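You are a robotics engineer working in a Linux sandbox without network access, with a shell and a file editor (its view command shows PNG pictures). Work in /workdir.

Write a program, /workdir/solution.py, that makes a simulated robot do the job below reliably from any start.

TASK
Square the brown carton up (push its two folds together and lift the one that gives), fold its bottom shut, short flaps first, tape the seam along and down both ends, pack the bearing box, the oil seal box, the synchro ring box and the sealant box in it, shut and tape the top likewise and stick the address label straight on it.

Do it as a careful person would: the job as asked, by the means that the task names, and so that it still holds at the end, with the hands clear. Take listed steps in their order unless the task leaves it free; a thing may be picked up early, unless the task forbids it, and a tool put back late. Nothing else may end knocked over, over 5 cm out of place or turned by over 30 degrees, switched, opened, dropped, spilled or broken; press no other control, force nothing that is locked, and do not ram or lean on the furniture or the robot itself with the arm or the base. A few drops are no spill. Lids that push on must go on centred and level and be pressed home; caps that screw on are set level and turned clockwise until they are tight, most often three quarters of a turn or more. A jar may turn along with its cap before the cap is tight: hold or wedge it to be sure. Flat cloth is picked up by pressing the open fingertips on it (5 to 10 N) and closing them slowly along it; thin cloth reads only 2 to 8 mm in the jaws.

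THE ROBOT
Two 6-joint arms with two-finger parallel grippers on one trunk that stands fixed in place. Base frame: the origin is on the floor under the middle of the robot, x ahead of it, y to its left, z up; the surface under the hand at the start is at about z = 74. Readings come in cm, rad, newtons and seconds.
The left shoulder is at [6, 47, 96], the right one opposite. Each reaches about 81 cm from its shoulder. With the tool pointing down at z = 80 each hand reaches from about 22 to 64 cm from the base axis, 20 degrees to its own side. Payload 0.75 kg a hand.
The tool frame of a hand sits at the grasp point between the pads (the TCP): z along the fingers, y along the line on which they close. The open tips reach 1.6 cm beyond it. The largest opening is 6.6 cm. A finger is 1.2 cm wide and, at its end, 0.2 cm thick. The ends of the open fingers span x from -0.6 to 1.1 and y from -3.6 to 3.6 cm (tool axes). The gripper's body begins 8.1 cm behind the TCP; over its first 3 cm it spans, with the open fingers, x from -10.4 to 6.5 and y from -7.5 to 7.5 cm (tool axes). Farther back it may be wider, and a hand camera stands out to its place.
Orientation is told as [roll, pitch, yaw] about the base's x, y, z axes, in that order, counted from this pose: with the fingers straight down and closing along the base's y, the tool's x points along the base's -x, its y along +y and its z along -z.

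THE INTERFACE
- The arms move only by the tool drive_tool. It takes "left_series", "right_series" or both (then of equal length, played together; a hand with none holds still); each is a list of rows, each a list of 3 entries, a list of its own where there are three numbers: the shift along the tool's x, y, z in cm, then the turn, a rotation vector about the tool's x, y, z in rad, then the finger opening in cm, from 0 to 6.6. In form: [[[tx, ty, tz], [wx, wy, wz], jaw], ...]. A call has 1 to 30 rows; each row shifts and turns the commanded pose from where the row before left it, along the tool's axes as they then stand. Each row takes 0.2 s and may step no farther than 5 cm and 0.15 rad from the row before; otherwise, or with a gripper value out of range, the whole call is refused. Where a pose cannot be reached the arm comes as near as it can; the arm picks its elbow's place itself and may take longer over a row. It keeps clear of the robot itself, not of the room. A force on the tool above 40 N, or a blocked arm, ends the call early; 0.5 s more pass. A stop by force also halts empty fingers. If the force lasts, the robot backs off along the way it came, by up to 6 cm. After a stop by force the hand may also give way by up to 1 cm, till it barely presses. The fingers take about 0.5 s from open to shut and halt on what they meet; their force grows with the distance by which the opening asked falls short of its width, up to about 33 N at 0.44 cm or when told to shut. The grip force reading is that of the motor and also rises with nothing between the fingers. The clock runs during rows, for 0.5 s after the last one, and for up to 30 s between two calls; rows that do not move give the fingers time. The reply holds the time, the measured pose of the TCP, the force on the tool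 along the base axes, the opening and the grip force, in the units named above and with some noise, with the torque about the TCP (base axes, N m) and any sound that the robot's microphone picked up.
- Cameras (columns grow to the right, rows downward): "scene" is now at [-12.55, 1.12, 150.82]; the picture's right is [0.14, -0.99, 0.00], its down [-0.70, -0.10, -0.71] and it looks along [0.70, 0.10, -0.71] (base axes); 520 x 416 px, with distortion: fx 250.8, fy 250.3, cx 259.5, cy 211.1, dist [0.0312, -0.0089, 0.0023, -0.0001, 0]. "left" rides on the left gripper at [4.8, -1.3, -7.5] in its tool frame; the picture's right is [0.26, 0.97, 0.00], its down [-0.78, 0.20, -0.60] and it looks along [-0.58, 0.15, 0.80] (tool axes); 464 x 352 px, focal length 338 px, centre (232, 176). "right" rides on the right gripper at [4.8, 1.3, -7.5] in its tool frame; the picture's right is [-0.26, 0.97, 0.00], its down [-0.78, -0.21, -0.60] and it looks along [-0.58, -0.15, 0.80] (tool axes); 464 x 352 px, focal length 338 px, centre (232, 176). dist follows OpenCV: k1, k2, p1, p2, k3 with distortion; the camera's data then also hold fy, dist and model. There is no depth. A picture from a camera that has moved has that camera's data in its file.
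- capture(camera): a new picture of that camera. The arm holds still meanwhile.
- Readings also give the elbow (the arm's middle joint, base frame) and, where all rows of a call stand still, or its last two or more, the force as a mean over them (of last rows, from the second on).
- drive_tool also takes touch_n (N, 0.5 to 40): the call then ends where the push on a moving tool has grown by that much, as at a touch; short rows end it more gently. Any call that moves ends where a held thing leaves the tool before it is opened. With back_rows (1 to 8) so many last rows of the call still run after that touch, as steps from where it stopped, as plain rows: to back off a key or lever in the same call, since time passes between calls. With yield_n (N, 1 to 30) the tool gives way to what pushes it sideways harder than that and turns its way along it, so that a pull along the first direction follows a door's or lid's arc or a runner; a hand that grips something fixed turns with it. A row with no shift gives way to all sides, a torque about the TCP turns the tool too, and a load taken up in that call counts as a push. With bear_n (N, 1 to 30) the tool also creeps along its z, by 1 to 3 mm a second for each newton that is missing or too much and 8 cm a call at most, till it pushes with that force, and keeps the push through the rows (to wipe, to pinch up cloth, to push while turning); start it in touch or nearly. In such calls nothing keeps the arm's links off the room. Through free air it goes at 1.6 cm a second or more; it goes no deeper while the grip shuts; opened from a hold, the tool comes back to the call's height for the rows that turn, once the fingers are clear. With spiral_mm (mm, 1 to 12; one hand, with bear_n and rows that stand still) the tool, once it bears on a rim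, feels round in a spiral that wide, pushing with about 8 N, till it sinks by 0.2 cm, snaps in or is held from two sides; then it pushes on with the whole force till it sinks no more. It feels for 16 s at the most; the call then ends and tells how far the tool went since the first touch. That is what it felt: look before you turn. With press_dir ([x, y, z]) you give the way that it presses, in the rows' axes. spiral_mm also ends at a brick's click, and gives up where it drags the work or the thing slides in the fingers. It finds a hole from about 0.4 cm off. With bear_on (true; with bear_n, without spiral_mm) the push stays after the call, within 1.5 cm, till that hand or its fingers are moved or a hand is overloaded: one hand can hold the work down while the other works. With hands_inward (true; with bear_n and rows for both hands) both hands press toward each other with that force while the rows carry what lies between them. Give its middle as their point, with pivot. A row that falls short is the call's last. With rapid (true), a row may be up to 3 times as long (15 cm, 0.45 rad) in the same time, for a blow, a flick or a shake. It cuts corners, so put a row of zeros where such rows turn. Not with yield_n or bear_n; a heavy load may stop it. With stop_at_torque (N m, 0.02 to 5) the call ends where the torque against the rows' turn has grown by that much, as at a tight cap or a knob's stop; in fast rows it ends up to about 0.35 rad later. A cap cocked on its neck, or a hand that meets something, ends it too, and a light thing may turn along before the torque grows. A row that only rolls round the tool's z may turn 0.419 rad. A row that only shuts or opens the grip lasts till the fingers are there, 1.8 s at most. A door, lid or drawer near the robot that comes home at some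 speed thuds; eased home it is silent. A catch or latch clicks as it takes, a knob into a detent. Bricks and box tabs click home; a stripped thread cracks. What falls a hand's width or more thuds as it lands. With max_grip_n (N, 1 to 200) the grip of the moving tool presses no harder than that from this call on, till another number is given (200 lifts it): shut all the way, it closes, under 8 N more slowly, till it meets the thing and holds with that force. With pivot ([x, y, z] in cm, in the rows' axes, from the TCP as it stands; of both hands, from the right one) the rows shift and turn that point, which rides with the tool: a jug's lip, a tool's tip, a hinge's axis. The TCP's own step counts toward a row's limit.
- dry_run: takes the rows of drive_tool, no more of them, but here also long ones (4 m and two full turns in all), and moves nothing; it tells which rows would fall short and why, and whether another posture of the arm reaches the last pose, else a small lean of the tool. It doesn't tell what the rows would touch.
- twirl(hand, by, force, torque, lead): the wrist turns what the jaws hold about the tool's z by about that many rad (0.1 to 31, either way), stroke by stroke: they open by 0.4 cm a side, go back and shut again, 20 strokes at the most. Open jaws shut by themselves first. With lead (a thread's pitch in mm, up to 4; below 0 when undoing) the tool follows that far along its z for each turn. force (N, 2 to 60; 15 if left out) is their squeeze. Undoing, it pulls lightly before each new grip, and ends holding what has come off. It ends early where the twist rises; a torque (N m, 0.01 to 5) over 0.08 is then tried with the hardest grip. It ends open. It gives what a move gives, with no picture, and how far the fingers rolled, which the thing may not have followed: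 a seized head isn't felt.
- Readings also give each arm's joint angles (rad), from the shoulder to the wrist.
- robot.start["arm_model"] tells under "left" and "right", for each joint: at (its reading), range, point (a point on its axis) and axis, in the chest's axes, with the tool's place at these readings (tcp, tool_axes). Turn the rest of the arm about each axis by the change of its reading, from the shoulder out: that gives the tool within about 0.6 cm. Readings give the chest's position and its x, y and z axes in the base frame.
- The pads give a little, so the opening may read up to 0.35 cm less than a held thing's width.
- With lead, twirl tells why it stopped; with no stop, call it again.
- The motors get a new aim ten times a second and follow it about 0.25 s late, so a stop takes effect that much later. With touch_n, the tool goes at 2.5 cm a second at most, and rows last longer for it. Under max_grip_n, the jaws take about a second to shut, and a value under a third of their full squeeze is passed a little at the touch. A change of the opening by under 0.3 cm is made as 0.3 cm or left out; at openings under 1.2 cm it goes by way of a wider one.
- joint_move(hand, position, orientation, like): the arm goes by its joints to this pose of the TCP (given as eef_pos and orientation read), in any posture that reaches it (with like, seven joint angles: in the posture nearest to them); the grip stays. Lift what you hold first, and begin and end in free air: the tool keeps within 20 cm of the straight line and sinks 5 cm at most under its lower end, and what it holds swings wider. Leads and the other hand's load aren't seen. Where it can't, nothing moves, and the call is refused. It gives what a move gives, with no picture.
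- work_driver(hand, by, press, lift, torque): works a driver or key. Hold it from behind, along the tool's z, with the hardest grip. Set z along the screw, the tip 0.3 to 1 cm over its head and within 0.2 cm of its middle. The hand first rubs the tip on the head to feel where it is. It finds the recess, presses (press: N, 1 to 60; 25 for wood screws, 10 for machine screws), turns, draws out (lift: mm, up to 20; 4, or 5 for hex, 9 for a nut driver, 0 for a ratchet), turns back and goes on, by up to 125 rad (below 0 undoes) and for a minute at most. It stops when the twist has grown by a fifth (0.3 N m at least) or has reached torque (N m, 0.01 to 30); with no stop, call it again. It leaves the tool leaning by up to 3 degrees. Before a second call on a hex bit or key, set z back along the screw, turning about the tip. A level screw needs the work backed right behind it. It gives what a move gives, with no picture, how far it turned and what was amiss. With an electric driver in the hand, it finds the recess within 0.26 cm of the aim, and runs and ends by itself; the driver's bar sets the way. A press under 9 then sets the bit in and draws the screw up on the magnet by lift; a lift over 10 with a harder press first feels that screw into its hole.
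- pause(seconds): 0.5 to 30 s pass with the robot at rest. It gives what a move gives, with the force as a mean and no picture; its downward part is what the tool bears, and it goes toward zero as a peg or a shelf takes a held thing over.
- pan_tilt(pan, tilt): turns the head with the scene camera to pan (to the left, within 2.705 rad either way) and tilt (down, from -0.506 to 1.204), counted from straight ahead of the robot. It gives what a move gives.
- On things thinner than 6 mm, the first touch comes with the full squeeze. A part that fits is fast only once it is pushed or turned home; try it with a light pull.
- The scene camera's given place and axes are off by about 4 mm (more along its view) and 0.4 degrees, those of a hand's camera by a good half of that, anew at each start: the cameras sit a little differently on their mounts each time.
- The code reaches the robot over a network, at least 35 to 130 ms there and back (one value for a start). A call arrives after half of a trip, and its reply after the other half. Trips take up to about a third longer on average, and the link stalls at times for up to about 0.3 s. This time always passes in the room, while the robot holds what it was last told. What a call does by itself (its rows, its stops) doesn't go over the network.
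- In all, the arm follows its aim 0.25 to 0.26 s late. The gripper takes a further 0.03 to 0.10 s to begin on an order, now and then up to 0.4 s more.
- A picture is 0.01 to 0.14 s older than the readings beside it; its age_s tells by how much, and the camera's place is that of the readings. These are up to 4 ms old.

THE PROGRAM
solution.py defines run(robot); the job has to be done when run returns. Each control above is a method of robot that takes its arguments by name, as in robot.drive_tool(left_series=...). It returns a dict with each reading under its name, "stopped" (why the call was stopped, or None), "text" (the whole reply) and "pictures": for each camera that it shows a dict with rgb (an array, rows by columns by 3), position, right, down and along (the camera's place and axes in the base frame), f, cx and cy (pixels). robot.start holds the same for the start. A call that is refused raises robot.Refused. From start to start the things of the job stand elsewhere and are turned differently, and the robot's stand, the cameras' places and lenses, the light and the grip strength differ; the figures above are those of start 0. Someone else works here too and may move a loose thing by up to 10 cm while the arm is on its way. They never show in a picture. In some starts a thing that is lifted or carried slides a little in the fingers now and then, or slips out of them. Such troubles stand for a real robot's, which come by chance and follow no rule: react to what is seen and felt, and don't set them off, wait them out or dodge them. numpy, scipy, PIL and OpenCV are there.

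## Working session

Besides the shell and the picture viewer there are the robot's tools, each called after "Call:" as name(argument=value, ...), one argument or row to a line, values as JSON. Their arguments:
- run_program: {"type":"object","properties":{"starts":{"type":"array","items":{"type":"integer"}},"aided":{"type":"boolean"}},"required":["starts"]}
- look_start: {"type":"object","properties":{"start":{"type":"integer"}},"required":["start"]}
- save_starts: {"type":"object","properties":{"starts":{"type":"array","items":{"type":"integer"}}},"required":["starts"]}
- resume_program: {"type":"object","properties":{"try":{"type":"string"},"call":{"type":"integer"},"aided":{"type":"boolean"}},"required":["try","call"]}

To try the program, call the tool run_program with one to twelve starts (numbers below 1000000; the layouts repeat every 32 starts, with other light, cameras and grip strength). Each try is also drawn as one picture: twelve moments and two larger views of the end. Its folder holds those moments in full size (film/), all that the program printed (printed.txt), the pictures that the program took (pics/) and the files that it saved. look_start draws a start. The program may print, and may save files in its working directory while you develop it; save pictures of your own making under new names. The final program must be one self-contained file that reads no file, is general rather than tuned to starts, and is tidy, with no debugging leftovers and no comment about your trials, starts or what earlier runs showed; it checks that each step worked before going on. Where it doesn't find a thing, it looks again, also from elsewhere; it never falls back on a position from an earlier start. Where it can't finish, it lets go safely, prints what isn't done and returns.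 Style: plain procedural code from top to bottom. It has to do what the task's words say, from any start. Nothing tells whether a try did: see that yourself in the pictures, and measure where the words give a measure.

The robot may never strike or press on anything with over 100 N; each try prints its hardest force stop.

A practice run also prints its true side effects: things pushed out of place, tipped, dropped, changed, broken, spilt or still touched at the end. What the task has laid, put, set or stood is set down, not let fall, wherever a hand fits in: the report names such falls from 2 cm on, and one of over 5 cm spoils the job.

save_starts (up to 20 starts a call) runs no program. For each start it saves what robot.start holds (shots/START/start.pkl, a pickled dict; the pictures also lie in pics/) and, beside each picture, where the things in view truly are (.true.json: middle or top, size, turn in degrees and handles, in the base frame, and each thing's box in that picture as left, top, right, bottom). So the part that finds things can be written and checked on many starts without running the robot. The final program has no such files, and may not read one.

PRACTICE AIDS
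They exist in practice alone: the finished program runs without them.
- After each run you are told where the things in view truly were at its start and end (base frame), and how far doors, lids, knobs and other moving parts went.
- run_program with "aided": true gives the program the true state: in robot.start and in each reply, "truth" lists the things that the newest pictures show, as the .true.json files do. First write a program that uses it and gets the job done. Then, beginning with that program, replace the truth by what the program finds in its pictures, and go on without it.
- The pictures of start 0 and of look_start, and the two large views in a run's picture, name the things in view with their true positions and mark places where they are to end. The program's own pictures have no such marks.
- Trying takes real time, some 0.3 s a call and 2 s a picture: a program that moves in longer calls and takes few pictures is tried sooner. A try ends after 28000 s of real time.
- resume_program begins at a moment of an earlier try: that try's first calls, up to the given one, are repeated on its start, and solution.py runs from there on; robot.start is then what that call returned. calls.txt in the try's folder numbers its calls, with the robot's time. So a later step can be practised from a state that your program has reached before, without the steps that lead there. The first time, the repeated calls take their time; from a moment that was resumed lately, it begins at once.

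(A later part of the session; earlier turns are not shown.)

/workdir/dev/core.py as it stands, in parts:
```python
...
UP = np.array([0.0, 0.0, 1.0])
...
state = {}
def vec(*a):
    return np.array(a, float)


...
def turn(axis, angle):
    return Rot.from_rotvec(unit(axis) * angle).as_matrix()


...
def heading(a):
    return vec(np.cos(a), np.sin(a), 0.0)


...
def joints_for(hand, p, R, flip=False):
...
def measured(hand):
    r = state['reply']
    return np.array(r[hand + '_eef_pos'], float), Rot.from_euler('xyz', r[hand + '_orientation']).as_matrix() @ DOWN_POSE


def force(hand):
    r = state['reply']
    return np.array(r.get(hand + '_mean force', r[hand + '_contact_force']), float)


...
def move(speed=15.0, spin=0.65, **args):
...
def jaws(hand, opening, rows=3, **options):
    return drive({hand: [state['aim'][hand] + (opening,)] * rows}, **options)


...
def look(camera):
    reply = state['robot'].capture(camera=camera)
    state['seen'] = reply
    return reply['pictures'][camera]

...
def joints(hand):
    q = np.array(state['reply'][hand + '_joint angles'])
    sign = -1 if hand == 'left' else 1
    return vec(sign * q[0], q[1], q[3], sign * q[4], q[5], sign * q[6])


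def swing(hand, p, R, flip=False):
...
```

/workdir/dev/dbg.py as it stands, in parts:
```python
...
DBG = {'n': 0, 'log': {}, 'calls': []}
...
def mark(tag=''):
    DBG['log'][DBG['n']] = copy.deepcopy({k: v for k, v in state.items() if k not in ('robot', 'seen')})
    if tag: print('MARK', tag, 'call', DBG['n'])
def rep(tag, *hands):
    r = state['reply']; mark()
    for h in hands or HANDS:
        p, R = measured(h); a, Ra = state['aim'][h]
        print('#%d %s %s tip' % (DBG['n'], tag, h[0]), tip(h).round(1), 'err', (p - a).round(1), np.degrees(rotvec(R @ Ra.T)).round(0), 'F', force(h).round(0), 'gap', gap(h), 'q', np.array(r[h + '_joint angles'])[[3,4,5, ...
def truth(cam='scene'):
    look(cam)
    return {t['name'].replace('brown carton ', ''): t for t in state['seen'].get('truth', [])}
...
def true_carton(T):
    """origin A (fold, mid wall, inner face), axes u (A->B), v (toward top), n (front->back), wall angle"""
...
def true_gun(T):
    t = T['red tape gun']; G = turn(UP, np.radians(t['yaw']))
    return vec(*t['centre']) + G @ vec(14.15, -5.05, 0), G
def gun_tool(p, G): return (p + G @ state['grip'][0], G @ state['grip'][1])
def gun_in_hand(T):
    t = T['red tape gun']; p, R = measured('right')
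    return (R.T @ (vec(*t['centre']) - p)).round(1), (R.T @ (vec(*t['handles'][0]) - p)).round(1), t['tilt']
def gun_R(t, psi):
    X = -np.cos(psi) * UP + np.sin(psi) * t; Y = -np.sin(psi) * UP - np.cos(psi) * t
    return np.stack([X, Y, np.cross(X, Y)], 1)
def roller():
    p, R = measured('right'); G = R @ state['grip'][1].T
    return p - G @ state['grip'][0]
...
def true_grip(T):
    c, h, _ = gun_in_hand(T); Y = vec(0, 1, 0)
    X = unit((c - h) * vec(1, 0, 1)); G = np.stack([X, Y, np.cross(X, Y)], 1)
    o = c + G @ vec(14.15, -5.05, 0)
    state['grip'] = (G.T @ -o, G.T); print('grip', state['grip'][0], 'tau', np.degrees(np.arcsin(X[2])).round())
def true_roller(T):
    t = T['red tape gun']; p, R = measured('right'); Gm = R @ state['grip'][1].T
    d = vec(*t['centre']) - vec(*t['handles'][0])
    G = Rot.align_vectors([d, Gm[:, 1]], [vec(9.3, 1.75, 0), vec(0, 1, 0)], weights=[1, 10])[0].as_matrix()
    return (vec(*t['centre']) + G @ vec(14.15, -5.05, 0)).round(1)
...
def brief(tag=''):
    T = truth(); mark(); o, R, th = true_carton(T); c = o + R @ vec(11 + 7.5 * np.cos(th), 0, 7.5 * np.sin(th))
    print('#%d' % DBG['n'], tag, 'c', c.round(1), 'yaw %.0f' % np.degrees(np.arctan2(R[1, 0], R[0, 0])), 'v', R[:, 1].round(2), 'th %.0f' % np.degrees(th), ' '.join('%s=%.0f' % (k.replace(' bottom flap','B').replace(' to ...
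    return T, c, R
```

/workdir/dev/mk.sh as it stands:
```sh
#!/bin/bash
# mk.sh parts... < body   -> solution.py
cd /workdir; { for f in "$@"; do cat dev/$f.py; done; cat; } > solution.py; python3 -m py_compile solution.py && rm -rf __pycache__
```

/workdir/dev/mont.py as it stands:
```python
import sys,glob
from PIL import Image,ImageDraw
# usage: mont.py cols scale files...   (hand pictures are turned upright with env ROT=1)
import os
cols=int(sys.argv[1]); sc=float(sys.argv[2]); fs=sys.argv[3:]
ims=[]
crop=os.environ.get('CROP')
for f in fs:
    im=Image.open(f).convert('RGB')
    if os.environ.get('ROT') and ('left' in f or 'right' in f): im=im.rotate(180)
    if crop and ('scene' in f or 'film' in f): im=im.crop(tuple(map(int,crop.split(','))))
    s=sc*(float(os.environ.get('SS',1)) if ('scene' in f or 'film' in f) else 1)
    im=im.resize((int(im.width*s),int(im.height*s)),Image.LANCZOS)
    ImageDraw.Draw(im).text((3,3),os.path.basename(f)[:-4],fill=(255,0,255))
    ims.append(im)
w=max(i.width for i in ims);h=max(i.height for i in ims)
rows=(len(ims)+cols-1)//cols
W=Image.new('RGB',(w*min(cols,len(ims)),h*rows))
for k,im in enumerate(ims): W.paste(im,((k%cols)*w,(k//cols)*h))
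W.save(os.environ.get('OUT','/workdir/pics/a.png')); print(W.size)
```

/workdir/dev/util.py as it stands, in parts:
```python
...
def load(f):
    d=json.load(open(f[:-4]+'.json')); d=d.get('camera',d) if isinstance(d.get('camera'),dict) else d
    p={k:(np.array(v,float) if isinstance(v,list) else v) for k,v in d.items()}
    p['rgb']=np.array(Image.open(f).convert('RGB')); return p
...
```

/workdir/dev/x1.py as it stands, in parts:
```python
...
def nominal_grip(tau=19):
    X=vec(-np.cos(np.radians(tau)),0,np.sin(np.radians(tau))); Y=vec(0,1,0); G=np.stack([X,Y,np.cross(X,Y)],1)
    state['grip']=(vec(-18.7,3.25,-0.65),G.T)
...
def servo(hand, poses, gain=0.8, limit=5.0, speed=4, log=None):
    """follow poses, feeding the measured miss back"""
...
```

Call:
resume_program(
  try="035_start15",
  call=109,
  aided=true,
)

```text
start 15: the program ran to its end; ended at 167 s after 25 calls; force stops 0; side effects: sp carton is still touched; sp carton back bottom is still touched; sp gun is still touched; sp carton front bottom is still touched; picture: runs/045_start15/film.png
truly, at the start (base frame, cm): brown carton middle [42.5, -2.5, 74.2], turned -90.0 degrees; bearing box middle [33.5, 17.7, 76.0], turned -86.0 degrees; brown carton inside top [38.0, -2.5, 81.8], turned -90.0 degrees; oil seal box middle [33.8, 27.3, 75.9], turned -95.0 degrees; synchro ring box middle [47.5, 17.7, 76.4], turned -93.0 degrees; sealant box middle [47.0, 27.3, 76.3], turned 2.0 degrees; address label middle [63.4, 18.0, 81.5], turned -90.0 degrees; order board middle [42.0, 22.5, 74.4], turned -90.0 degrees; brown carton left bottom flap middle [34.0, 1.0, 74.8], turned to 0.0 degrees (shut 90.0, open 0.0); brown carton front bottom flap middle [33.6, -2.5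, 74.2], turned to 0.0 degrees (shut 90.0, open 0.0); brown carton back bottom flap middle [33.6, -17.5, 75.1], turned to 0.0 degrees (shut 90.0, open 0.0); brown carton left wall middle [42.5, 1.0, 74.8], turned to 2.0 degrees (shut 90.0, open 0.0); brown carton back wall middle [42.5, -17.5, 75.1], turned to 178.0 degrees (shut 90.0, open 0.0); brown carton left top flap middle [51.0, 1.0, 74.8], turned to 0.0 degrees (shut 90.0, open 0.0); label feeder middle [66.0, 18.0, 77.7], turned -90.0 degrees; brown carton front top flap middle [51.4, -2.5, 74.2], turned to 0.0 degrees (shut 90.0, open 0.0)
truly, at the end (base frame, cm): brown carton middle [40.2, -6.1, 86.6], turned -177.0 degrees; bearing box middle [34.3, 18.4, 76.0], turned -82.0 degrees; oil seal box middle [34.0, 27.9, 75.9], turned -91.0 degrees; synchro ring box middle [48.8, 20.3, 76.4], turned -85.0 degrees; sealant box middle [47.1, 28.8, 76.3], turned 6.0 degrees; address label middle [63.4, 18.0, 81.5], turned -90.0 degrees; brown carton back bottom flap middle [40.3, -17.7, 91.7], turned to 90.3 degrees (shut 90.0, open 0.0); brown carton front bottom flap middle [40.4, -9.9, 91.9], turned to 87.5 degrees (shut 90.0, open 0.0); brown carton right bottom flap middle [33.0, -14.3, 91.3], turned to 90.0 degrees (shut 90.0, open 0.0); red tape gun middle [58.2, -15.7, 111.0], turned 35.0 degrees; brown carton left bottom flap middle [47.7, -13.3, 91.3], turned to 90.0 degrees (shut 90.0, open 0.0); brown carton back wall middle [40.5, -21.5, 86.6], turned to 92.2 degrees (shut 90.0, open 0.0); brown carton right wall middle [29.2, -14.4, 86.6], turned to 87.8 degrees (shut 90.0, open 0.0); brown carton left wall middle [51.6, -13.2, 86.6], turned to 87.8 degrees (shut 90.0, open 0.0); brown carton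 right top flap middle [29.2, -14.4, 78.1], turned to -0.0 degrees (shut 90.0, open 0.0); brown carton front top flap middle [40.3, -6.2, 77.8], turned to 1.9 degrees (shut 90.0, open 0.0)
truly, parts that move: brown carton left bottom flap turns from 90 (shut) to 0 (open) degrees: 0 at the start, 0 to 91.7 on the way, 90 at the end; brown carton front bottom flap turns from 90 (shut) to 0 (open) degrees: 0 at the start, 0 to 87.5 on the way, 87.5 at the end; brown carton back bottom flap turns from 90 (shut) to 0 (open) degrees: 0 at the start, 0 to 90.4 on the way, 90.3 at the end; brown carton left wall turns from 90 (shut) to 0 (open) degrees: 2 at the start, 2 to 89.3 on the way, 87.8 at the end; brown carton back wall turns from 90 (shut) to 0 (open) degrees: 178 at the start, 90.7 to 178 on the way, 92.2 at the end; brown carton left top flap turns from 90 (shut) to 0 (open) degrees: 0 at the start, 0 to 0 on the way, -0 at the end; brown carton front top flap turns from 90 (shut) to 0 (open) degrees: 0 at the start, 0 to 4.4 on the way, 1.9 at the end; brown carton right bottom flap turns from 90 (shut) to 0 (open) degrees: 82.8 at the start, 82.8 to 90 on the way, 90 at the end
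#110  c [ 40.7 -13.9  86.6] yaw -177 v [ 0.  0. -1.] th 88 frontB=38 leftB=88 rightB=83 
#116  c [ 40.6 -13.5  86.6] yaw -177 v [-0. -0. -1.] th 89 backB=90 backT=-2 frontB=47 frontT=4 leftB=92 rightB=90 
#119  c [ 40.4 -13.5  86.6] yaw -177 v [ 0.  0. -1.] th 88 backB=90 frontB=48 frontT=4 leftB=90 rightB=90 
#120 l90 l tip [ 36.9 -16.6  91.6] err [ 0.1 -0.3  3.4] [-2. -2. -0.] F [-3.  4. 15.] gap 0.0 q [ 1.2  1.4  0.5 -1.7] 
#122 held c [ 40.4 -13.8  86.6] yaw -177 v [-0.  0. -1.] th 88 backB=90 frontB=87 leftB=90 rightB=90 
#128 at r tip [ 40.5 -42.3  74.5] err [-0.4 -0.1 -0.2] [-0.  1. -0.] F [-3. -0.  6.] gap 5.0 q [ 2.5 -2.8  0.3  3. ] 
OUT OF REACH ['right hand out of reach, approached as far as the arm can: row 28 (row 28: the arm is stretched; short by 0.8 cm and 0.0 rad)']
grip [-18.65   3.65  -1.2 ] tau 38.0
#133 hover r tip [ 56.3 -13.5 114.5] err [ 0.4 -2.9 -2. ] [-1.  3. -0.] F [-8. -2. -5.] gap 2.2 q [0.3 0.9 1.6 2. ] 
#134  c [ 40.4 -13.8  86.6] yaw -177 v [ 0. -0. -1.] th 88 backB=90 frontB=88 leftB=90 rightB=90 
   roller [14.   -0.98  4.37] [14.04 -1.15  4.37] (array([-4.3,  1.4,  1.8]), array([ 3.2, -0.4, -3.9]), 93) [0.13, 0.02, -0.07] [] []
MARK hover call 134
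```

```bash
cd /workdir; dev/mk.sh core dbg x1 <<'EOF'
FROM=(45,134)
def main(robot):
    c,f=state['box']; t=-f; top=c+5.4*UP; n=np.cross(UP,f)
    state['aim']['right']=measured('right'); state['off']={}
    S=lambda s,z,psi=-10: gun_tool(top+s*f+z*UP,gun_R(t,np.radians(psi)))
    def st(tag):
        T=truth(); r=state['reply']; B=np.stack([f,n,UP]); o,R,th=true_carton(T); cc=o+R@vec(11,0,7.5)
        print('#%d'%DBG['n'],tag,'nom',B@(roller()-top),'true',B@(true_roller(T)-top),'off',state['off']['right'][0].round(1),'F',force('right').round(),'box',(cc-c).round(1),[round(T[k]['now']) for k in ('front bottom flap','back bottom flap') if k in T],[l for l in r['text'].split('\n') if 'sound' in l],r['stopped'] or ''); mark()
    servo('right',[S(15,z) for z in (1,-2,-4,-5,-5)]); st('beside')
    servo('right',[S(s,-5) for s in (13.5,12.2,11.3)]); st('wall')
    servo('right',[S(11.3,z) for z in (-4,-3,-2,-1,0)]); st('up')
    servo('right',[S(11.2,.7),S(10.5,1.0,-13),S(9.5,1,-18),S(8.5,.8,-23)]); st('over')
    servo('right',[S(7.5,.6,-28),S(6,.5,-33),S(4.5,.4,-38)]); st('top')
    servo('right',[S(3,.3,-43),S(1.5,.3,-45)]); st('top')
    a,Ra=state['aim']['left']
    move(left=[(a+5*UP,Ra),(a+7*UP+7*n,Ra)],speed=6); st('left off'); look('right')
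    move(left=[(a+7.5*n,Ra)],speed=6); st('left on')
    mark('half')
EOF
```

```text
(no output)
```

Call:
resume_program(
  try="045_start15",
  call=134,
  aided=true,
)

```text
start 15: the program ran to its end; ended at 192 s after 23 calls; force stops 4, the hardest at 40 N; side effects: sp carton back bottom is still touched; sp carton front bottom is still touched; sp gun is still touched; picture: runs/046_start15/film.png
truly, at the start (base frame, cm): brown carton middle [42.5, -2.5, 74.2], turned -90.0 degrees; bearing box middle [33.5, 17.7, 76.0], turned -86.0 degrees; brown carton inside top [38.0, -2.5, 81.8], turned -90.0 degrees; oil seal box middle [33.8, 27.3, 75.9], turned -95.0 degrees; synchro ring box middle [47.5, 17.7, 76.4], turned -93.0 degrees; sealant box middle [47.0, 27.3, 76.3], turned 2.0 degrees; address label middle [63.4, 18.0, 81.5], turned -90.0 degrees; order board middle [42.0, 22.5, 74.4], turned -90.0 degrees; brown carton left bottom flap middle [34.0, 1.0, 74.8], turned to 0.0 degrees (shut 90.0, open 0.0); brown carton front bottom flap middle [33.6, -2.5, 74.2], turned to 0.0 degrees (shut 90.0, open 0.0); brown carton back bottom flap middle [33.6, -17.5, 75.1], turned to 0.0 degrees (shut 90.0, open 0.0); brown carton left wall middle [42.5, 1.0, 74.8], turned to 2.0 degrees (shut 90.0, open 0.0); brown carton back wall middle [42.5, -17.5, 75.1], turned to 178.0 degrees (shut 90.0, open 0.0); brown carton left top flap middle [51.0, 1.0, 74.8], turned to 0.0 degrees (shut 90.0, open 0.0); label feeder middle [66.0, 18.0, 77.7], turned -90.0 degrees; brown carton front top flap middle [51.4, -2.5, 74.2], turned to 0.0 degrees (shut 90.0, open 0.0)
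truly, at the end (base frame, cm): bearing box middle [34.3, 18.4, 76.0], turned -82.0 degrees; brown carton inside top [40.2, -9.8, 91.1], turned 175.0 degrees; oil seal box middle [34.0, 27.9, 75.9], turned -91.0 degrees; synchro ring box middle [48.8, 20.3, 76.4], turned -85.0 degrees; sealant box middle [47.1, 28.8, 76.3], turned 6.0 degrees; address label middle [63.4, 18.0, 81.5], turned -90.0 degrees; brown carton front bottom flap middle [40.6, -6.0, 91.9], turned to 86.3 degrees (shut 90.0, open 0.0); brown carton right bottom flap middle [32.6, -9.2, 91.3], turned to 89.6 degrees (shut 90.0, open 0.0); brown carton back bottom flap middle [39.4, -13.6, 91.9], turned to 87.1 degrees (shut 90.0, open 0.0); red tape gun middle [36.2, -14.0, 106.6], turned 0.0 degrees; brown carton right wall middle [28.8, -8.8, 86.6], turned to 88.1 degrees (shut 90.0, open 0.0); brown carton back wall middle [39.0, -17.4, 86.6], turned to 91.9 degrees (shut 90.0, open 0.0); brown carton right top flap middle [28.8, -8.8, 78.1], turned to -0.0 degrees (shut 90.0, open 0.0); brown carton back top flap middle [39.0, -17.5, 77.8], turned to -0.6 degrees (shut 90.0, open 0.0); order board middle [42.4, 23.7, 74.4], turned -86.0 degrees; carton leaflet middle [74.0, -18.0, 87.3], turned -90.0 degrees
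truly, parts that move: brown carton left bottom flap turns from 90 (shut) to 0 (open) degrees: 0 at the start, 0 to 91.7 on the way, 89.6 at the end; brown carton front bottom flap turns from 90 (shut) to 0 (open) degrees: 0 at the start, 0 to 87.4 on the way, 86.3 at the end; brown carton back bottom flap turns from 90 (shut) to 0 (open) degrees: 0 at the start, 0 to 90.4 on the way, 87.1 at the end; brown carton left wall turns from 90 (shut) to 0 (open) degrees: 2 at the start, 2 to 89.3 on the way, 88.1 at the end; brown carton back wall turns from 90 (shut) to 0 (open) degrees: 178 at the start, 90.7 to 178 on the way, 91.9 at the end; brown carton left top flap turns from 90 (shut) to 0 (open) degrees: 0 at the start, 0 to 0 on the way, -0 at the end; brown carton front top flap turns from 90 (shut) to 0 (open) degrees: 0 at the start, 0 to 8.4 on the way, 8.4 at the end; brown carton right bottom flap turns from 90 (shut) to 0 (open) degrees: 82.8 at the start, 82.8 to 90 on the way, 89.6 at the end
#136 beside nom [14.14 -1.77 -0.69] true [14.44 -2.32 -0.33] off [-1.3  1.7  1.5] F [-17.  -5. -10.] box [ 0.3 -0.1 -0. ] [86, 89] [] stopped in row 4 (right hand): the force on the tool passed its limit at 40 N (the readings are from after the stop); the commanded pose is now the measured one
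#138 wall nom [13.72 -1.71 -5.25] true [14.15 -2.1  -4.83] off [-4.1  2.9  2. ] F [-19.  -6.  -9.] box [ 0.3 -0.1 -0. ] [85, 87] [] stopped in row 3 (right hand): the force on the tool passed its limit at 40 N (the readings are from after the stop); the commanded pose is now the measured one
#140 up nom [12.54 -1.93 -9.32] true [13.25 -2.05 -8.93] off [-5.   3.9  5. ] F [-16.  -5.  -8.] box [ 0.3 -0.1 -0. ] [84, 86] [] stopped in row 4 (right hand): the force on the tool passed its limit at 40 N (the readings are from after the stop); the commanded pose is now the measured one
#145 over nom [ 8.67 -0.01  1.42] true [9.16 0.07 1.97] off [-0.4  0.3  0.1] F [10.  5.  4.] box [-0.3 -0.2 -0. ] [82, 83] [] 
#149 top nom [4.71 0.14 0.82] true [ 5.25 -0.03  1.57] off [-0.2  0.3 -0.7] F [7. 4. 4.] box [-0.3 -0.2 -0. ] [86, 86] [] 
#152 top nom [ 2.51 -0.82  0.47] true [ 3.39 -1.03  1.57] off [-1.3  0.9 -0.9] F [10.  3.  4.] box [-0.4 -0.5 -0. ] [86, 86] [] 
#154 left off nom [ 2.02 -0.34  0.33] true [ 2.99 -1.11  1.47] off [-1.3  0.9 -0.9] F [2. 0. 0.] box [-0.4 -0.4 -0. ] [86, 87] [] stopped in row 8 (left hand): the force on the tool passed its limit at 40 N (the readings are from after the stop); the commanded pose is now the measured one
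#157 left on nom [ 2.06 -0.32  0.35] true [ 2.82 -0.5   1.27] off [-1.3  0.9 -0.9] F [ 0.  0. -0.] box [-0.2  3.9 -0. ] [86, 87] [] 
MARK half call 157
```

```bash
cd /workdir; CROP=200,140,340,280 SS=3.4 ROT=1 python3 dev/mont.py 4 1 $(ls runs/046_start15/pics/*scene.png | tail -8)
```

```text
(1904, 952)
```

View /workdir/pics/a.png

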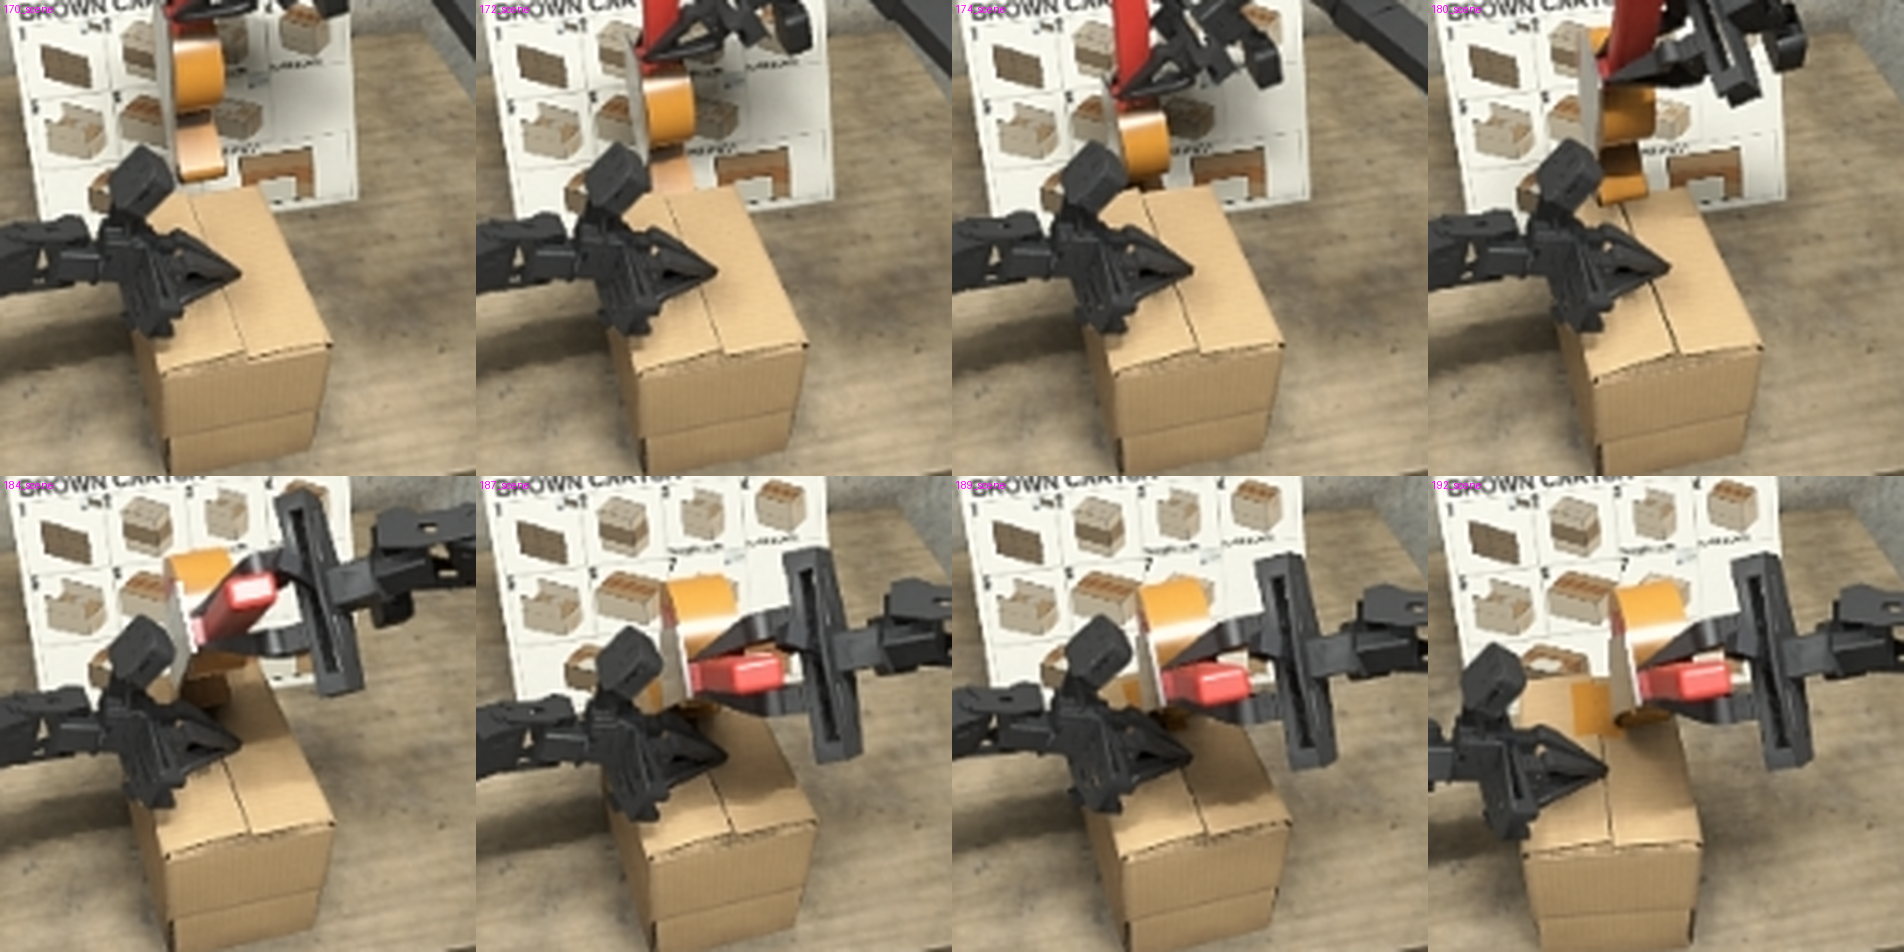

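```bash
cd /workdir
cat > /tmp/s1.py <<'EOF'
import sys,pickle,json,glob; sys.path.insert(0,'dev')
exec(open('dev/core.py').read()); exec(open('dev/dbg.py').read()); exec(open('dev/x1.py').read())
st=pickle.load(open('shots/0/start.pkl','rb'))
print([j['range'] for j in st['arm_model']['right']['joints']] if 'joints' in st['arm_model']['right'] else st['arm_model']['right'])
nominal_grip(38)
for cx,cy in ((40,-13),(36,-13),(40,-5),(38,-22)):
  for az in (90,120,150,165,180,200):
    t=heading(np.radians(az)); out=[]
    for ztop in (92,84.7):
      top=vec(cx,cy,ztop)
      qs=np.array([joints_for('right',*gun_tool(top-s*t+z*UP,gun_R(t,np.radians(psi)))) for s,z,psi in ((14,2,-10),(12,-5,-10),(3,1,-15),(-5,1,-50),(-12,1,-55),(-12,-5,-55),(-14,-5,-20))])
      out.append('d %2.0f-%2.0f a1 %4.1f q2 %4.1f q4 %3.1f q5 %4.1f..%4.1f q6 %3.1f-%3.1f q7 %4.1f..%4.1f'%(qs[:,6].min(),qs[:,6].max(),qs[:,0].max(),qs[:,1].min(),qs[:,2].max(),qs[:,3].min(),qs[:,3].max(),qs[:,4].min(),qs[:,4].max(),qs[:,5].min(),qs[:,5].max()))
    print(cx,cy,az,' | '.join(out))
EOF
python3 /tmp/s1.py
python3 - <<'EOF'
import json,glob,numpy as np
for s in range(32):
    T={}
    for f in sorted(glob.glob('/workdir/shots/%d/pics/*.true.json'%s)):
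        d=json.load(open(f)); d=d if isinstance(d,list) else d.get('things',d)
        for t in d: T[t['name']]=t
    g=lambda k:(np.round(T[k].get('centre',T[k].get('top'))[:2]).astype(int).tolist(),round(T[k].get('yaw',0))) if k in T else None
    print(s,'board',g('order board'),'carton',g('brown carton'),'gun',g('red tape gun'),'feed',g('label feeder'),'leaf',g('carton leaflet'))
EOF
```

```text
{'at': [1.07792, 0.42202, 0.0, 1.01875, -0.00052, 1.71723, 1.0739], 'range': [[-3.05433, 3.05433], [-1.81514, 1.22173], [0.0, 0.0], [0.03491, 3.10669], [-3.05433, 3.05433], [-1.8326, 2.19911], [-3.05433, 3.05433]], 'point': [[6.0, -47.0, -4.8], [6.0, -47.0, 0.0], [6.0, -47.0, 0.0], [14.39, -31.39, 24.93], [23.77, -13.92, 27.52], [28.46, -5.18, 28.82], [28.38, -5.34, 18.35]], 'axis': [[0.0, 0.0, 1.0], [-0.881, 0.4732, 0.0], [0.0, 0.0, 0.0], [-0.881, 0.4732, 0.0], [0.4692, 0.8735, 0.1296], [-0.8809, 0.4733, -0.0005], [-0.0074, -0.0147, -0.9999]], 'slides': [False, False, False, False, False, False, False], 'tcp': [28.32, -5.48, 8.85], 'tool_axes': [[-1.0, -0.0031, 0.0066], [-0.0032, 0.9999, -0.0147], [-0.0066, -0.0147, -0.9999]]}
40 -13 90 d 38-74 a1  1.3 q2 -0.2 q4 2.0 q5 -1.3..-0.9 q6 1.0-1.9 q7 -2.8..-1.9 | d 34-73 a1  1.3 q2 -0.2 q4 2.1 q5 -1.2..-1.0 q6 0.9-1.9 q7 -2.7..-1.6
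40 -13 120 d 38-60 a1  1.5 q2 -0.2 q4 2.0 q5 -1.2..-0.2 q6 0.4-1.6 q7 -3.1..-2.2 | d 35-58 a1  1.5 q2 -0.1 q4 2.1 q5 -1.2..-0.3 q6 0.2-1.5 q7 -3.0..-2.0
40 -13 150 d 39-49 a1  1.7 q2 -0.1 q4 1.9 q5 -1.4.. 0.7 q6 0.6-1.1 q7 -2.4.. 2.6 | d 35-45 a1  1.7 q2 -0.0 q4 2.1 q5 -1.5.. 1.0 q6 0.3-1.1 q7 -2.1.. 2.4
40 -13 165 d 31-53 a1  1.7 q2 -0.3 q4 2.3 q5 -1.6.. 0.8 q6 0.3-1.0 q7 -3.1.. 2.0 | d 29-50 a1  1.7 q2 -0.1 q4 2.3 q5 -1.8.. 1.0 q6 0.1-0.9 q7 -2.2.. 1.7
40 -13 180 d 22-57 a1  1.7 q2 -0.5 q4 2.6 q5 -1.9.. 0.9 q6 0.2-1.3 q7 -2.9.. 1.9 | d 19-54 a1  1.7 q2 -0.3 q4 2.7 q5 -2.6.. 1.4 q6 0.3-1.1 q7 -1.9.. 1.6
40 -13 200 d 15-63 a1  0.9 q2 -0.9 q4 2.8 q5  0.9.. 1.8 q6 0.4-1.7 q7  0.1.. 1.9 | d 10-60 a1  0.9 q2 -0.7 q4 3.0 q5  0.9.. 2.5 q6 0.4-1.5 q7 -0.8.. 1.7
36 -13 90 d 36-73 a1  1.4 q2 -0.3 q4 2.1 q5 -1.3..-0.9 q6 1.1-2.0 q7 -2.7..-1.8 | d 32-72 a1  1.4 q2 -0.3 q4 2.2 q5 -1.2..-1.0 q6 0.9-2.0 q7 -2.6..-1.5
36 -13 120 d 36-60 a1  1.6 q2 -0.3 q4 2.1 q5 -1.2..-0.3 q6 0.5-1.7 q7 -3.0..-2.1 | d 32-58 a1  1.6 q2 -0.2 q4 2.2 q5 -1.2..-0.5 q6 0.3-1.6 q7 -2.8..-1.9
36 -13 150 d 38-46 a1  1.8 q2 -0.2 q4 2.0 q5 -1.4.. 0.7 q6 0.5-1.2 q7 -2.4.. 2.7 | d 35-42 a1  1.8 q2 -0.1 q4 2.1 q5 -1.5.. 1.1 q6 0.3-1.2 q7 -2.1.. 2.7
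36 -13 165 d 32-50 a1  1.9 q2 -0.3 q4 2.2 q5 -1.5.. 0.9 q6 0.4-1.0 q7 -2.8.. 2.1 | d 29-46 a1  1.9 q2 -0.2 q4 2.3 q5 -1.7.. 1.1 q6 0.3-1.0 q7 -2.0.. 1.8
36 -13 180 d 23-54 a1  1.9 q2 -0.5 q4 2.6 q5 -1.7.. 0.9 q6 0.3-1.2 q7 -2.7.. 2.3 | d 20-51 a1  1.9 q2 -0.4 q4 2.7 q5 -2.1.. 1.2 q6 0.1-1.0 q7 -1.9.. 1.6
36 -13 200 d 14-60 a1  1.3 q2 -1.0 q4 2.9 q5  0.0.. 3.0 q6 0.1-1.6 q7 -0.9.. 2.0 | d  9-56 a1  1.3 q2 -0.9 q4 3.0 q5  0.9.. 3.1 q6 0.1-1.4 q7 -1.1.. 1.5
40 -5 90 d 43-82 a1  1.3 q2 -0.0 q4 1.7 q5 -1.3..-0.9 q6 1.1-2.0 q7 -2.7..-1.8 | d 40-80 a1  1.3 q2  0.0 q4 1.9 q5 -1.2..-0.9 q6 1.0-1.9 q7 -2.6..-1.6
40 -5 120 d 43-68 a1  1.5 q2  0.0 q4 1.8 q5 -1.2..-0.4 q6 0.5-1.7 q7 -2.9..-2.3 | d 39-66 a1  1.5 q2  0.0 q4 1.9 q5 -1.2..-0.6 q6 0.4-1.6 q7 -2.8..-2.1
40 -5 150 d 46-52 a1  1.7 q2  0.1 q4 1.6 q5 -1.4.. 0.5 q6 0.5-1.1 q7 -2.5.. 2.9 | d 43-48 a1  1.7 q2  0.1 q4 1.8 q5 -1.5.. 0.8 q6 0.4-1.1 q7 -2.3.. 2.9
40 -5 165 d 39-56 a1  1.7 q2 -0.0 q4 2.0 q5 -1.6.. 0.7 q6 0.4-1.0 q7 -2.9.. 2.3 | d 37-53 a1  1.7 q2  0.1 q4 2.0 q5 -1.8.. 0.9 q6 0.2-0.9 q7 -2.3.. 2.0
40 -5 180 d 29-61 a1  1.6 q2 -0.2 q4 2.3 q5 -1.9.. 0.8 q6 0.3-1.4 q7 -2.6.. 2.2 | d 27-57 a1  1.6 q2 -0.1 q4 2.4 q5 -2.3.. 1.2 q6 0.1-1.1 q7 -1.9.. 1.8
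40 -5 200 d 20-66 a1  1.2 q2 -0.6 q4 2.7 q5  0.8.. 2.7 q6 0.1-1.6 q7 -0.7.. 1.9 | d 17-63 a1  1.2 q2 -0.4 q4 2.8 q5  0.8.. 3.0 q6 0.4-1.5 q7 -1.0.. 1.8
38 -22 90 d 32-65 a1  1.3 q2 -0.5 q4 2.2 q5 -1.3..-0.8 q6 0.9-1.9 q7 -2.8..-2.0 | d 27-64 a1  1.3 q2 -0.4 q4 2.4 q5 -1.2..-0.9 q6 0.7-1.9 q7 -2.7..-1.7
38 -22 120 d 34-51 a1  1.5 q2 -0.3 q4 2.2 q5 -1.2.. 0.1 q6 0.4-1.5 q7 -2.7.. 2.8 | d 29-49 a1  1.5 q2 -0.3 q4 2.3 q5 -1.3.. 0.2 q6 0.1-1.4 q7 -2.4.. 2.7
38 -22 150 d 32-46 a1  1.8 q2 -0.4 q4 2.2 q5 -1.4.. 0.9 q6 0.6-1.2 q7 -2.5.. 2.2 | d 27-41 a1  1.8 q2 -0.3 q4 2.4 q5 -1.6.. 1.2 q6 0.4-1.1 q7 -2.0.. 1.9
38 -22 165 d 24-50 a1  1.9 q2 -0.6 q4 2.5 q5 -1.5.. 0.9 q6 0.4-1.1 q7 -2.6.. 3.0 | d 21-46 a1  1.9 q2 -0.5 q4 2.6 q5 -1.8.. 1.1 q6 0.1-1.0 q7 -2.7.. 1.5
38 -22 180 d 16-54 a1  1.9 q2 -0.9 q4 2.8 q5 -1.5.. 0.9 q6 0.2-1.3 q7 -2.6.. 2.3 | d 11-50 a1  1.9 q2 -0.7 q4 3.0 q5 -2.7.. 1.2 q6 0.1-1.2 q7 -2.1.. 1.4
38 -22 200 d 12-58 a1  0.3 q2 -1.2 q4 2.9 q5  0.9.. 1.2 q6 1.2-1.7 q7  0.3.. 1.6 | d  6-55 a1  0.3 q2 -1.2 q4 3.1 q5  0.9.. 1.4 q6 1.1-1.6 q7 -0.3.. 1.4
0 board ([43, 27], 19) carton None gun None feed ([67, 17], -101) leaf None
1 board ([39, 28], -9) carton None gun None feed ([61, 22], -86) leaf None
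2 board ([43, 20], 169) carton ([46, -10], -92) gun None feed None leaf None
3 board ([42, 22], 66) carton ([37, -10], -68) gun None feed None leaf None
4 board ([44, 25], 21) carton ([41, -11], -65) gun None feed None leaf None
5 board ([44, 21], 152) carton ([40, -12], -105) gun None feed None leaf None
6 board None carton None gun None feed None leaf None
7 board ([40, 23], 175) carton ([33, -6], -91) gun None feed None leaf None
8 board ([51, 22], -89) carton None gun None feed ([72, 18], -91) leaf None
9 board ([38, 4], 178) carton ([42, -28], -90) gun None feed None leaf None
10 board ([42, 22], -45) carton ([45, -8], -72) gun None feed None leaf None
11 board ([40, 25], 87) carton ([40, 1], -100) gun None feed None leaf None
12 board ([40, 15], -88) carton None gun ([44, -50], -9) feed None leaf None
13 board ([39, 23], 12) carton ([41, -9], -83) gun None feed ([61, 13], -73) leaf None
14 board ([41, 20], -87) carton None gun ([42, -45], -3) feed None leaf None
15 board ([42, 22], -90) carton ([42, -2], -90) gun None feed ([66, 18], -90) leaf None
16 board ([42, 16], -93) carton ([40, -8], -89) gun None feed None leaf None
17 board ([45, 22], 157) carton ([43, -10], -81) gun None feed None leaf None
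18 board ([41, 12], 159) carton ([40, -19], -94) gun None feed None leaf None
19 board ([41, 15], -8) carton ([38, -13], -102) gun None feed None leaf None
20 board ([41, 17], -91) carton ([42, -12], -113) gun None feed None leaf None
21 board ([44, 20], 94) carton None gun None feed ([65, 10], -95) leaf None
22 board ([43, 17], -91) carton ([46, -7], -99) gun None feed None leaf None
23 board ([42, 3], 114) carton None gun None feed ([67, -10], -86) leaf None
24 board ([38, 23], -17) carton ([41, -10], -86) gun None feed None leaf None
25 board ([42, 17], -89) carton ([42, -9], -102) gun None feed None leaf None
26 board ([39, 8], -90) carton None gun None feed ([63, -6], -83) leaf None
27 board ([42, 14], -103) carton None gun None feed ([65, 12], -96) leaf None
28 board ([41, 5], 130) carton None gun ([43, -63], -1) feed None leaf None
29 board ([43, 23], -62) carton ([44, -9], -85) gun None feed None leaf None
30 board ([45, 21], 31) carton ([44, -9], -93) gun None feed None leaf None
31 board ([41, 19], 83) carton ([47, -8], -101) gun None feed None leaf None
```

```bash
cd /workdir; cat > /tmp/s1.py <<'EOF'
import sys,pickle,json,glob; sys.path.insert(0,'dev')
exec(open('dev/core.py').read()); exec(open('dev/dbg.py').read()); exec(open('dev/x1.py').read())
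for tau in (15,35,58):
 nominal_grip(tau); state['grip']=(state['grip'][0],state['grip'][1]@turn(UP,np.pi))
 for gx,gy in ((45,-40),(42,-50),(43,-63)):
    p,G=true_gun({'red tape gun':{'centre':(gx,gy,76.9),'yaw':0}}); print('pick',tau,joints_for('right',*gun_tool(p,G)))
 for cx,cy in ((40,-12),(40,-19)):
  for az in (150,165,180):
    t=heading(np.radians(az)); out=[]
    for ztop in (92,84.7):
      top=vec(cx,cy,ztop)
      K=np.array(((14,2,-10),(12,-5,-10),(12,1,-10),(3,1,-15),(-5,1,-45),(-12,1,-48),(-12,-5,-48),(-14,-5,-20)),float)
      K=np.concatenate([np.linspace(K[i],K[i+1],8) for i in range(len(K)-1)])
      qs=np.array([joints_for('right',*gun_tool(top-s*t+z*UP,gun_R(t,np.radians(psi)))) for s,z,psi in K])
      out.append('d %2.0f-%2.0f q5 %4.1f..%4.1f q6 %3.1f-%3.1f q7 %4.1f..%4.1f'%(qs[:,6].min(),qs[:,6].max(),qs[:,3].min(),qs[:,3].max(),qs[:,4].min(),qs[:,4].max(),qs[:,5].min(),qs[:,5].max()))
    print(tau,cx,cy,az,' | '.join(out))
EOF
python3 /tmp/s1.py
```

```text
pick 15 [ 0.18  0.35  2.31 -0.2   0.23 -2.77 29.74]
pick 15 [-0.18  0.3   2.42  0.28  0.17  2.69 26.71]
pick 15 [-0.58  0.4   2.2   0.43  0.35  2.17 32.57]
15 40 -12 150 d 33-44 q5 -3.1.. 2.4 q6 0.1-0.8 q7 -2.9.. 2.6 | d 30-41 q5 -3.1.. 2.9 q6 0.4-1.0 q7 -3.0.. 2.9
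15 40 -12 165 d 26-49 q5 -3.1.. 3.1 q6 0.3-0.9 q7 -3.1.. 3.0 | d 24-46 q5 -3.1.. 3.1 q6 0.5-1.0 q7 -3.0.. 3.1
15 40 -12 180 d 20-54 q5  1.3.. 2.8 q6 0.3-1.2 q7 -3.1.. 3.1 | d 18-52 q5  1.4.. 2.9 q6 0.7-1.1 q7 -3.1.. 3.1
15 40 -19 150 d 27-43 q5 -2.7.. 3.0 q6 0.2-0.8 q7 -2.8.. 2.7 | d 24-39 q5 -2.9.. 3.1 q6 0.4-1.0 q7 -3.0.. 2.9
15 40 -19 165 d 20-48 q5 -3.0.. 3.1 q6 0.3-1.1 q7 -3.1.. 2.9 | d 17-45 q5 -3.1.. 3.1 q6 0.6-1.0 q7 -3.0.. 3.1
15 40 -19 180 d 15-53 q5  1.3.. 2.4 q6 0.4-1.3 q7 -3.1.. 3.1 | d 12-50 q5  1.4.. 2.7 q6 0.7-1.3 q7 -3.1.. 3.0
pick 35 [ 0.22  0.37  2.53 -2.79  0.38 -0.14 23.8 ]
pick 35 [-0.24  0.34  2.64  2.83  0.46  0.09 20.82]
pick 35 [-0.7   0.42  2.39  1.94  0.41  0.56 27.72]
35 40 -12 150 d 39-49 q5 -1.4.. 0.8 q6 0.4-1.0 q7 -1.2.. 1.0 | d 35-45 q5 -1.6.. 1.2 q6 0.2-0.9 q7 -1.7.. 1.3
35 40 -12 165 d 31-53 q5 -1.6.. 0.9 q6 0.3-1.0 q7 -1.5.. 1.1 | d 29-49 q5 -1.9.. 1.1 q6 0.0-0.8 q7 -1.7.. 1.6
35 40 -12 180 d 24-57 q5 -2.0.. 0.9 q6 0.1-1.3 q7 -1.7.. 1.2 | d 20-54 q5 -3.0.. 3.1 q6 0.2-1.1 q7 -3.1.. 2.6
35 40 -19 150 d 33-47 q5 -1.5.. 1.0 q6 0.4-1.0 q7 -1.5.. 1.1 | d 29-43 q5 -1.7.. 1.3 q6 0.1-0.9 q7 -1.8.. 1.4
35 40 -19 165 d 25-51 q5 -1.6.. 1.0 q6 0.3-1.1 q7 -1.6.. 1.1 | d 22-47 q5 -2.7.. 1.2 q6 0.0-0.9 q7 -1.9.. 2.3
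35 40 -19 180 d 18-55 q5 -1.7.. 1.0 q6 0.1-1.3 q7 -1.9.. 0.9 | d 14-52 q5 -2.9.. 3.0 q6 0.1-1.2 q7 -3.1.. 3.0
pick 58 [ 0.29  0.64  2.65 -2.87  1.16  0.05 20.41]
pick 58 [-0.32  0.67  2.74  2.86  1.27 -0.09 17.8 ]
pick 58 [-0.85  0.63  2.48  2.27  0.99  0.04 25.31]
58 40 -12 150 d 47-55 q5 -1.0.. 0.2 q6 1.0-1.4 q7 -0.6.. 0.6 | d 43-51 q5 -1.1.. 0.2 q6 0.7-1.3 q7 -0.7.. 0.8
58 40 -12 165 d 39-58 q5 -1.1.. 0.3 q6 0.9-1.4 q7 -0.9.. 0.6 | d 36-55 q5 -1.2.. 0.4 q6 0.6-1.1 q7 -1.0.. 0.9
58 40 -12 180 d 31-62 q5 -1.2.. 0.4 q6 0.7-1.7 q7 -1.1.. 0.5 | d 27-58 q5 -1.4.. 0.5 q6 0.5-1.3 q7 -1.2.. 0.9
58 40 -19 150 d 41-53 q5 -1.0.. 0.3 q6 1.0-1.4 q7 -0.8.. 0.7 | d 37-49 q5 -1.1.. 0.3 q6 0.7-1.2 q7 -0.9.. 0.9
58 40 -19 165 d 33-56 q5 -1.1.. 0.4 q6 0.8-1.4 q7 -1.1.. 0.7 | d 30-52 q5 -1.3.. 0.5 q6 0.6-1.1 q7 -1.2.. 1.0
58 40 -19 180 d 25-59 q5 -1.1.. 0.5 q6 0.7-1.6 q7 -1.3.. 0.5 | d 21-55 q5 -1.4.. 0.5 q6 0.4-1.3 q7 -1.4.. 0.9
```

```bash
cd /workdir
cat >> dev/x1.py <<'EOF'
def tape_st(tag):
    c,f=state['box']; top=c+5.4*UP; n=np.cross(UP,f)
    T=truth(); r=state['reply']; B=np.stack([f,n,UP]); o,R,th=true_carton(T); cc=o+R@vec(11,0,7.5)
    print('#%d'%DBG['n'],tag,'nom',(B@(roller()-top)).round(1),'true',(B@(true_roller(T)-top)).round(1) if 'red tape gun' in T else '','off',state['off']['right'][0].round(1),'F',force('right').round(),'q',joints('right')[3:].round(1),'box',(cc-c).round(1),[round(T[k]['now']) for k in ('front bottom flap','back bottom flap') if k in T],[l for l in r['text'].split('\n') if 'sound' in l] or '',(r['stopped'] or '')[:40]); mark()
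    return T
EOF
dev/mk.sh core dbg x1 <<'EOF'
FROM=(45,122)
def main(robot):
    T,c,R=brief('held'); f=-R[:,0]; state['box']=(c,f); state['off']={}
    nominal_grip(0); state['grip']=(vec(-18.4,3.3,-0.7),state['grip'][1])
    p,G=true_gun({'red tape gun':{'centre':(44.9,-40.4,76.9),'yaw':0}}); g=gun_tool(p,G)
    swing('right',g[0]+16*UP,g[1]); jaws('right',5)
    servo('right',[(g[0]+z*UP,g[1]) for z in (5,4,1.5,0)],speed=8); rep('at','right')
    jaws('right',0,5)
    robot.pan_tilt(pan=-0.3,tilt=0.85)
    P=p-2.9*UP
    def piv(a,up=0):
        a=np.radians(a); H=G@turn([0,1,0],a)@turn([1,0,0],a)
        return gun_tool(P+(1.3*np.sqrt(1-H[2,2]**2)+up)*UP+2.9*H[:,2],H)
    for a in (12,24,36,48,60):
        servo('right',[piv(a)],speed=8); T=truth(); print(a,gun_in_hand(T) if 'red tape gun' in T else '',state['off']['right'][0],joints('right'))
    t=-f; top=c+5.4*UP; G1=gun_R(t,np.radians(-10))
    move(right=[piv(68,4),gun_tool(vec(54,-36,92),G1),gun_tool(top+14*f+5*UP,G1)],speed=10)
    T=truth(); true_grip(T); tape_st('hover'); mark('hover')
EOF
```

```text
(no output)
```

Call:
resume_program(
  try="045_start15",
  call=122,
  aided=true,
)

```text
start 15: the program ran to its end; ended at 170 s after 22 calls; force stops 0; side effects: sp carton is still touched; sp carton back bottom is still touched; sp gun is still touched; sp carton front bottom is still touched; picture: runs/047_start15/film.png
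truly, at the start (base frame, cm): brown carton middle [42.5, -2.5, 74.2], turned -90.0 degrees; bearing box middle [33.5, 17.7, 76.0], turned -86.0 degrees; brown carton inside top [38.0, -2.5, 81.8], turned -90.0 degrees; oil seal box middle [33.8, 27.3, 75.9], turned -95.0 degrees; synchro ring box middle [47.5, 17.7, 76.4], turned -93.0 degrees; sealant box middle [47.0, 27.3, 76.3], turned 2.0 degrees; address label middle [63.4, 18.0, 81.5], turned -90.0 degrees; order board middle [42.0, 22.5, 74.4], turned -90.0 degrees; brown carton left bottom flap middle [34.0, 1.0, 74.8], turned to 0.0 degrees (shut 90.0, open 0.0); brown carton front bottom flap middle [33.6, -2.5, 74.2], turned to 0.0 degrees (shut 90.0, open 0.0); brown carton back bottom flap middle [33.6, -17.5, 75.1], turned to 0.0 degrees (shut 90.0, open 0.0); brown carton left wall middle [42.5, 1.0, 74.8], turned to 2.0 degrees (shut 90.0, open 0.0); brown carton back wall middle [42.5, -17.5, 75.1], turned to 178.0 degrees (shut 90.0, open 0.0); brown carton left top flap middle [51.0, 1.0, 74.8], turned to 0.0 degrees (shut 90.0, open 0.0); label feeder middle [66.0, 18.0, 77.7], turned -90.0 degrees; brown carton front top flap middle [51.4, -2.5, 74.2], turned to 0.0 degrees (shut 90.0, open 0.0)
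truly, at the end (base frame, cm): brown carton middle [40.2, -6.1, 86.6], turned -177.0 degrees; bearing box middle [34.3, 18.4, 76.0], turned -82.0 degrees; oil seal box middle [34.0, 27.9, 75.9], turned -91.0 degrees; synchro ring box middle [48.8, 20.3, 76.4], turned -85.0 degrees; sealant box middle [47.1, 28.8, 76.3], turned 6.0 degrees; address label middle [63.4, 18.0, 81.5], turned -90.0 degrees; brown carton back bottom flap middle [40.3, -17.7, 91.7], turned to 90.3 degrees (shut 90.0, open 0.0); brown carton front bottom flap middle [40.5, -9.9, 91.9], turned to 87.4 degrees (shut 90.0, open 0.0); brown carton right bottom flap middle [33.0, -14.3, 91.3], turned to 90.0 degrees (shut 90.0, open 0.0); red tape gun middle [57.2, -12.9, 110.1], turned 37.0 degrees; brown carton back wall middle [40.5, -21.5, 86.6], turned to 92.2 degrees (shut 90.0, open 0.0); brown carton right wall middle [29.2, -14.4, 86.6], turned to 87.8 degrees (shut 90.0, open 0.0); brown carton right top flap middle [29.2, -14.4, 78.1], turned to -0.0 degrees (shut 90.0, open 0.0); brown carton front top flap middle [40.3, -6.2, 77.8], turned to 1.8 degrees (shut 90.0, open 0.0); carton leaflet middle [74.0, -18.0, 87.3], turned -90.0 degrees; order board middle [42.4, 23.7, 74.4], turned -86.0 degrees
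truly, parts that move: brown carton left bottom flap turns from 90 (shut) to 0 (open) degrees: 0 at the start, 0 to 91.7 on the way, 90 at the end; brown carton front bottom flap turns from 90 (shut) to 0 (open) degrees: 0 at the start, 0 to 87.4 on the way, 87.4 at the end; brown carton back bottom flap turns from 90 (shut) to 0 (open) degrees: 0 at the start, 0 to 90.4 on the way, 90.3 at the end; brown carton left wall turns from 90 (shut) to 0 (open) degrees: 2 at the start, 2 to 89.3 on the way, 87.8 at the end; brown carton back wall turns from 90 (shut) to 0 (open) degrees: 178 at the start, 90.7 to 178 on the way, 92.2 at the end; brown carton left top flap turns from 90 (shut) to 0 (open) degrees: 0 at the start, 0 to 0 on the way, -0 at the end; brown carton front top flap turns from 90 (shut) to 0 (open) degrees: 0 at the start, 0 to 4.4 on the way, 1.8 at the end; brown carton right bottom flap turns from 90 (shut) to 0 (open) degrees: 82.8 at the start, 82.8 to 90 on the way, 90 at the end
#123 held c [ 40.4 -13.8  86.6] yaw -177 v [-0.  0. -1.] th 88 backB=90 frontB=87 leftB=90 rightB=90 
#129 at r tip [ 40.5 -42.1  74.5] err [-0.3  0.2 -0.1] [0. 1. 0.] F [-0.  1.  3.] gap 5.0 q [2.1 0.  0.6 0.1] 
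12 (array([-4.6,  2. , -1. ]), array([ 4.8,  0.2, -1. ]), 17) [0.58 0.03 0.45] [ 0.01  0.44  1.91  0.23  1.02 -0.11]
24 (array([-4.6,  2.1, -0.9]), array([ 4.8,  0.3, -1.3]), 35) [0.59 0.05 0.79] [-0.1   0.55  1.63  0.38  1.43 -0.14]
36 (array([-4.5,  2.2, -0.7]), array([ 4.8,  0.3, -1.7]), 53) [0.55 0.13 0.88] [-0.18  0.7   1.33  0.53  1.79 -0.02]
48 (array([-4.3,  2.2, -0.8]), array([ 4.9,  0.3, -1.9]), 68) [0.47 0.04 1.07] [-0.23  0.89  1.03  0.76  2.06  0.23]
60 (array([-4.2,  2.1, -0.7]), array([ 5.1,  0.1, -1.9]), 81) [ 0.32 -0.08  1.16] [-0.27  1.08  0.73  1.07  2.19  0.62]
grip [-18.03   2.85  -1.21] tau 7.0
#144 hover nom [13.7  1.4  3.5] true [13.8  1.5  3.5] off [ 0.3 -0.1  1.2] F [-14.  -5.  -6.] q [1.6 1.3 1.3] box [ 0.3 -0.  -0. ] [87, 90]  
MARK hover call 144
```

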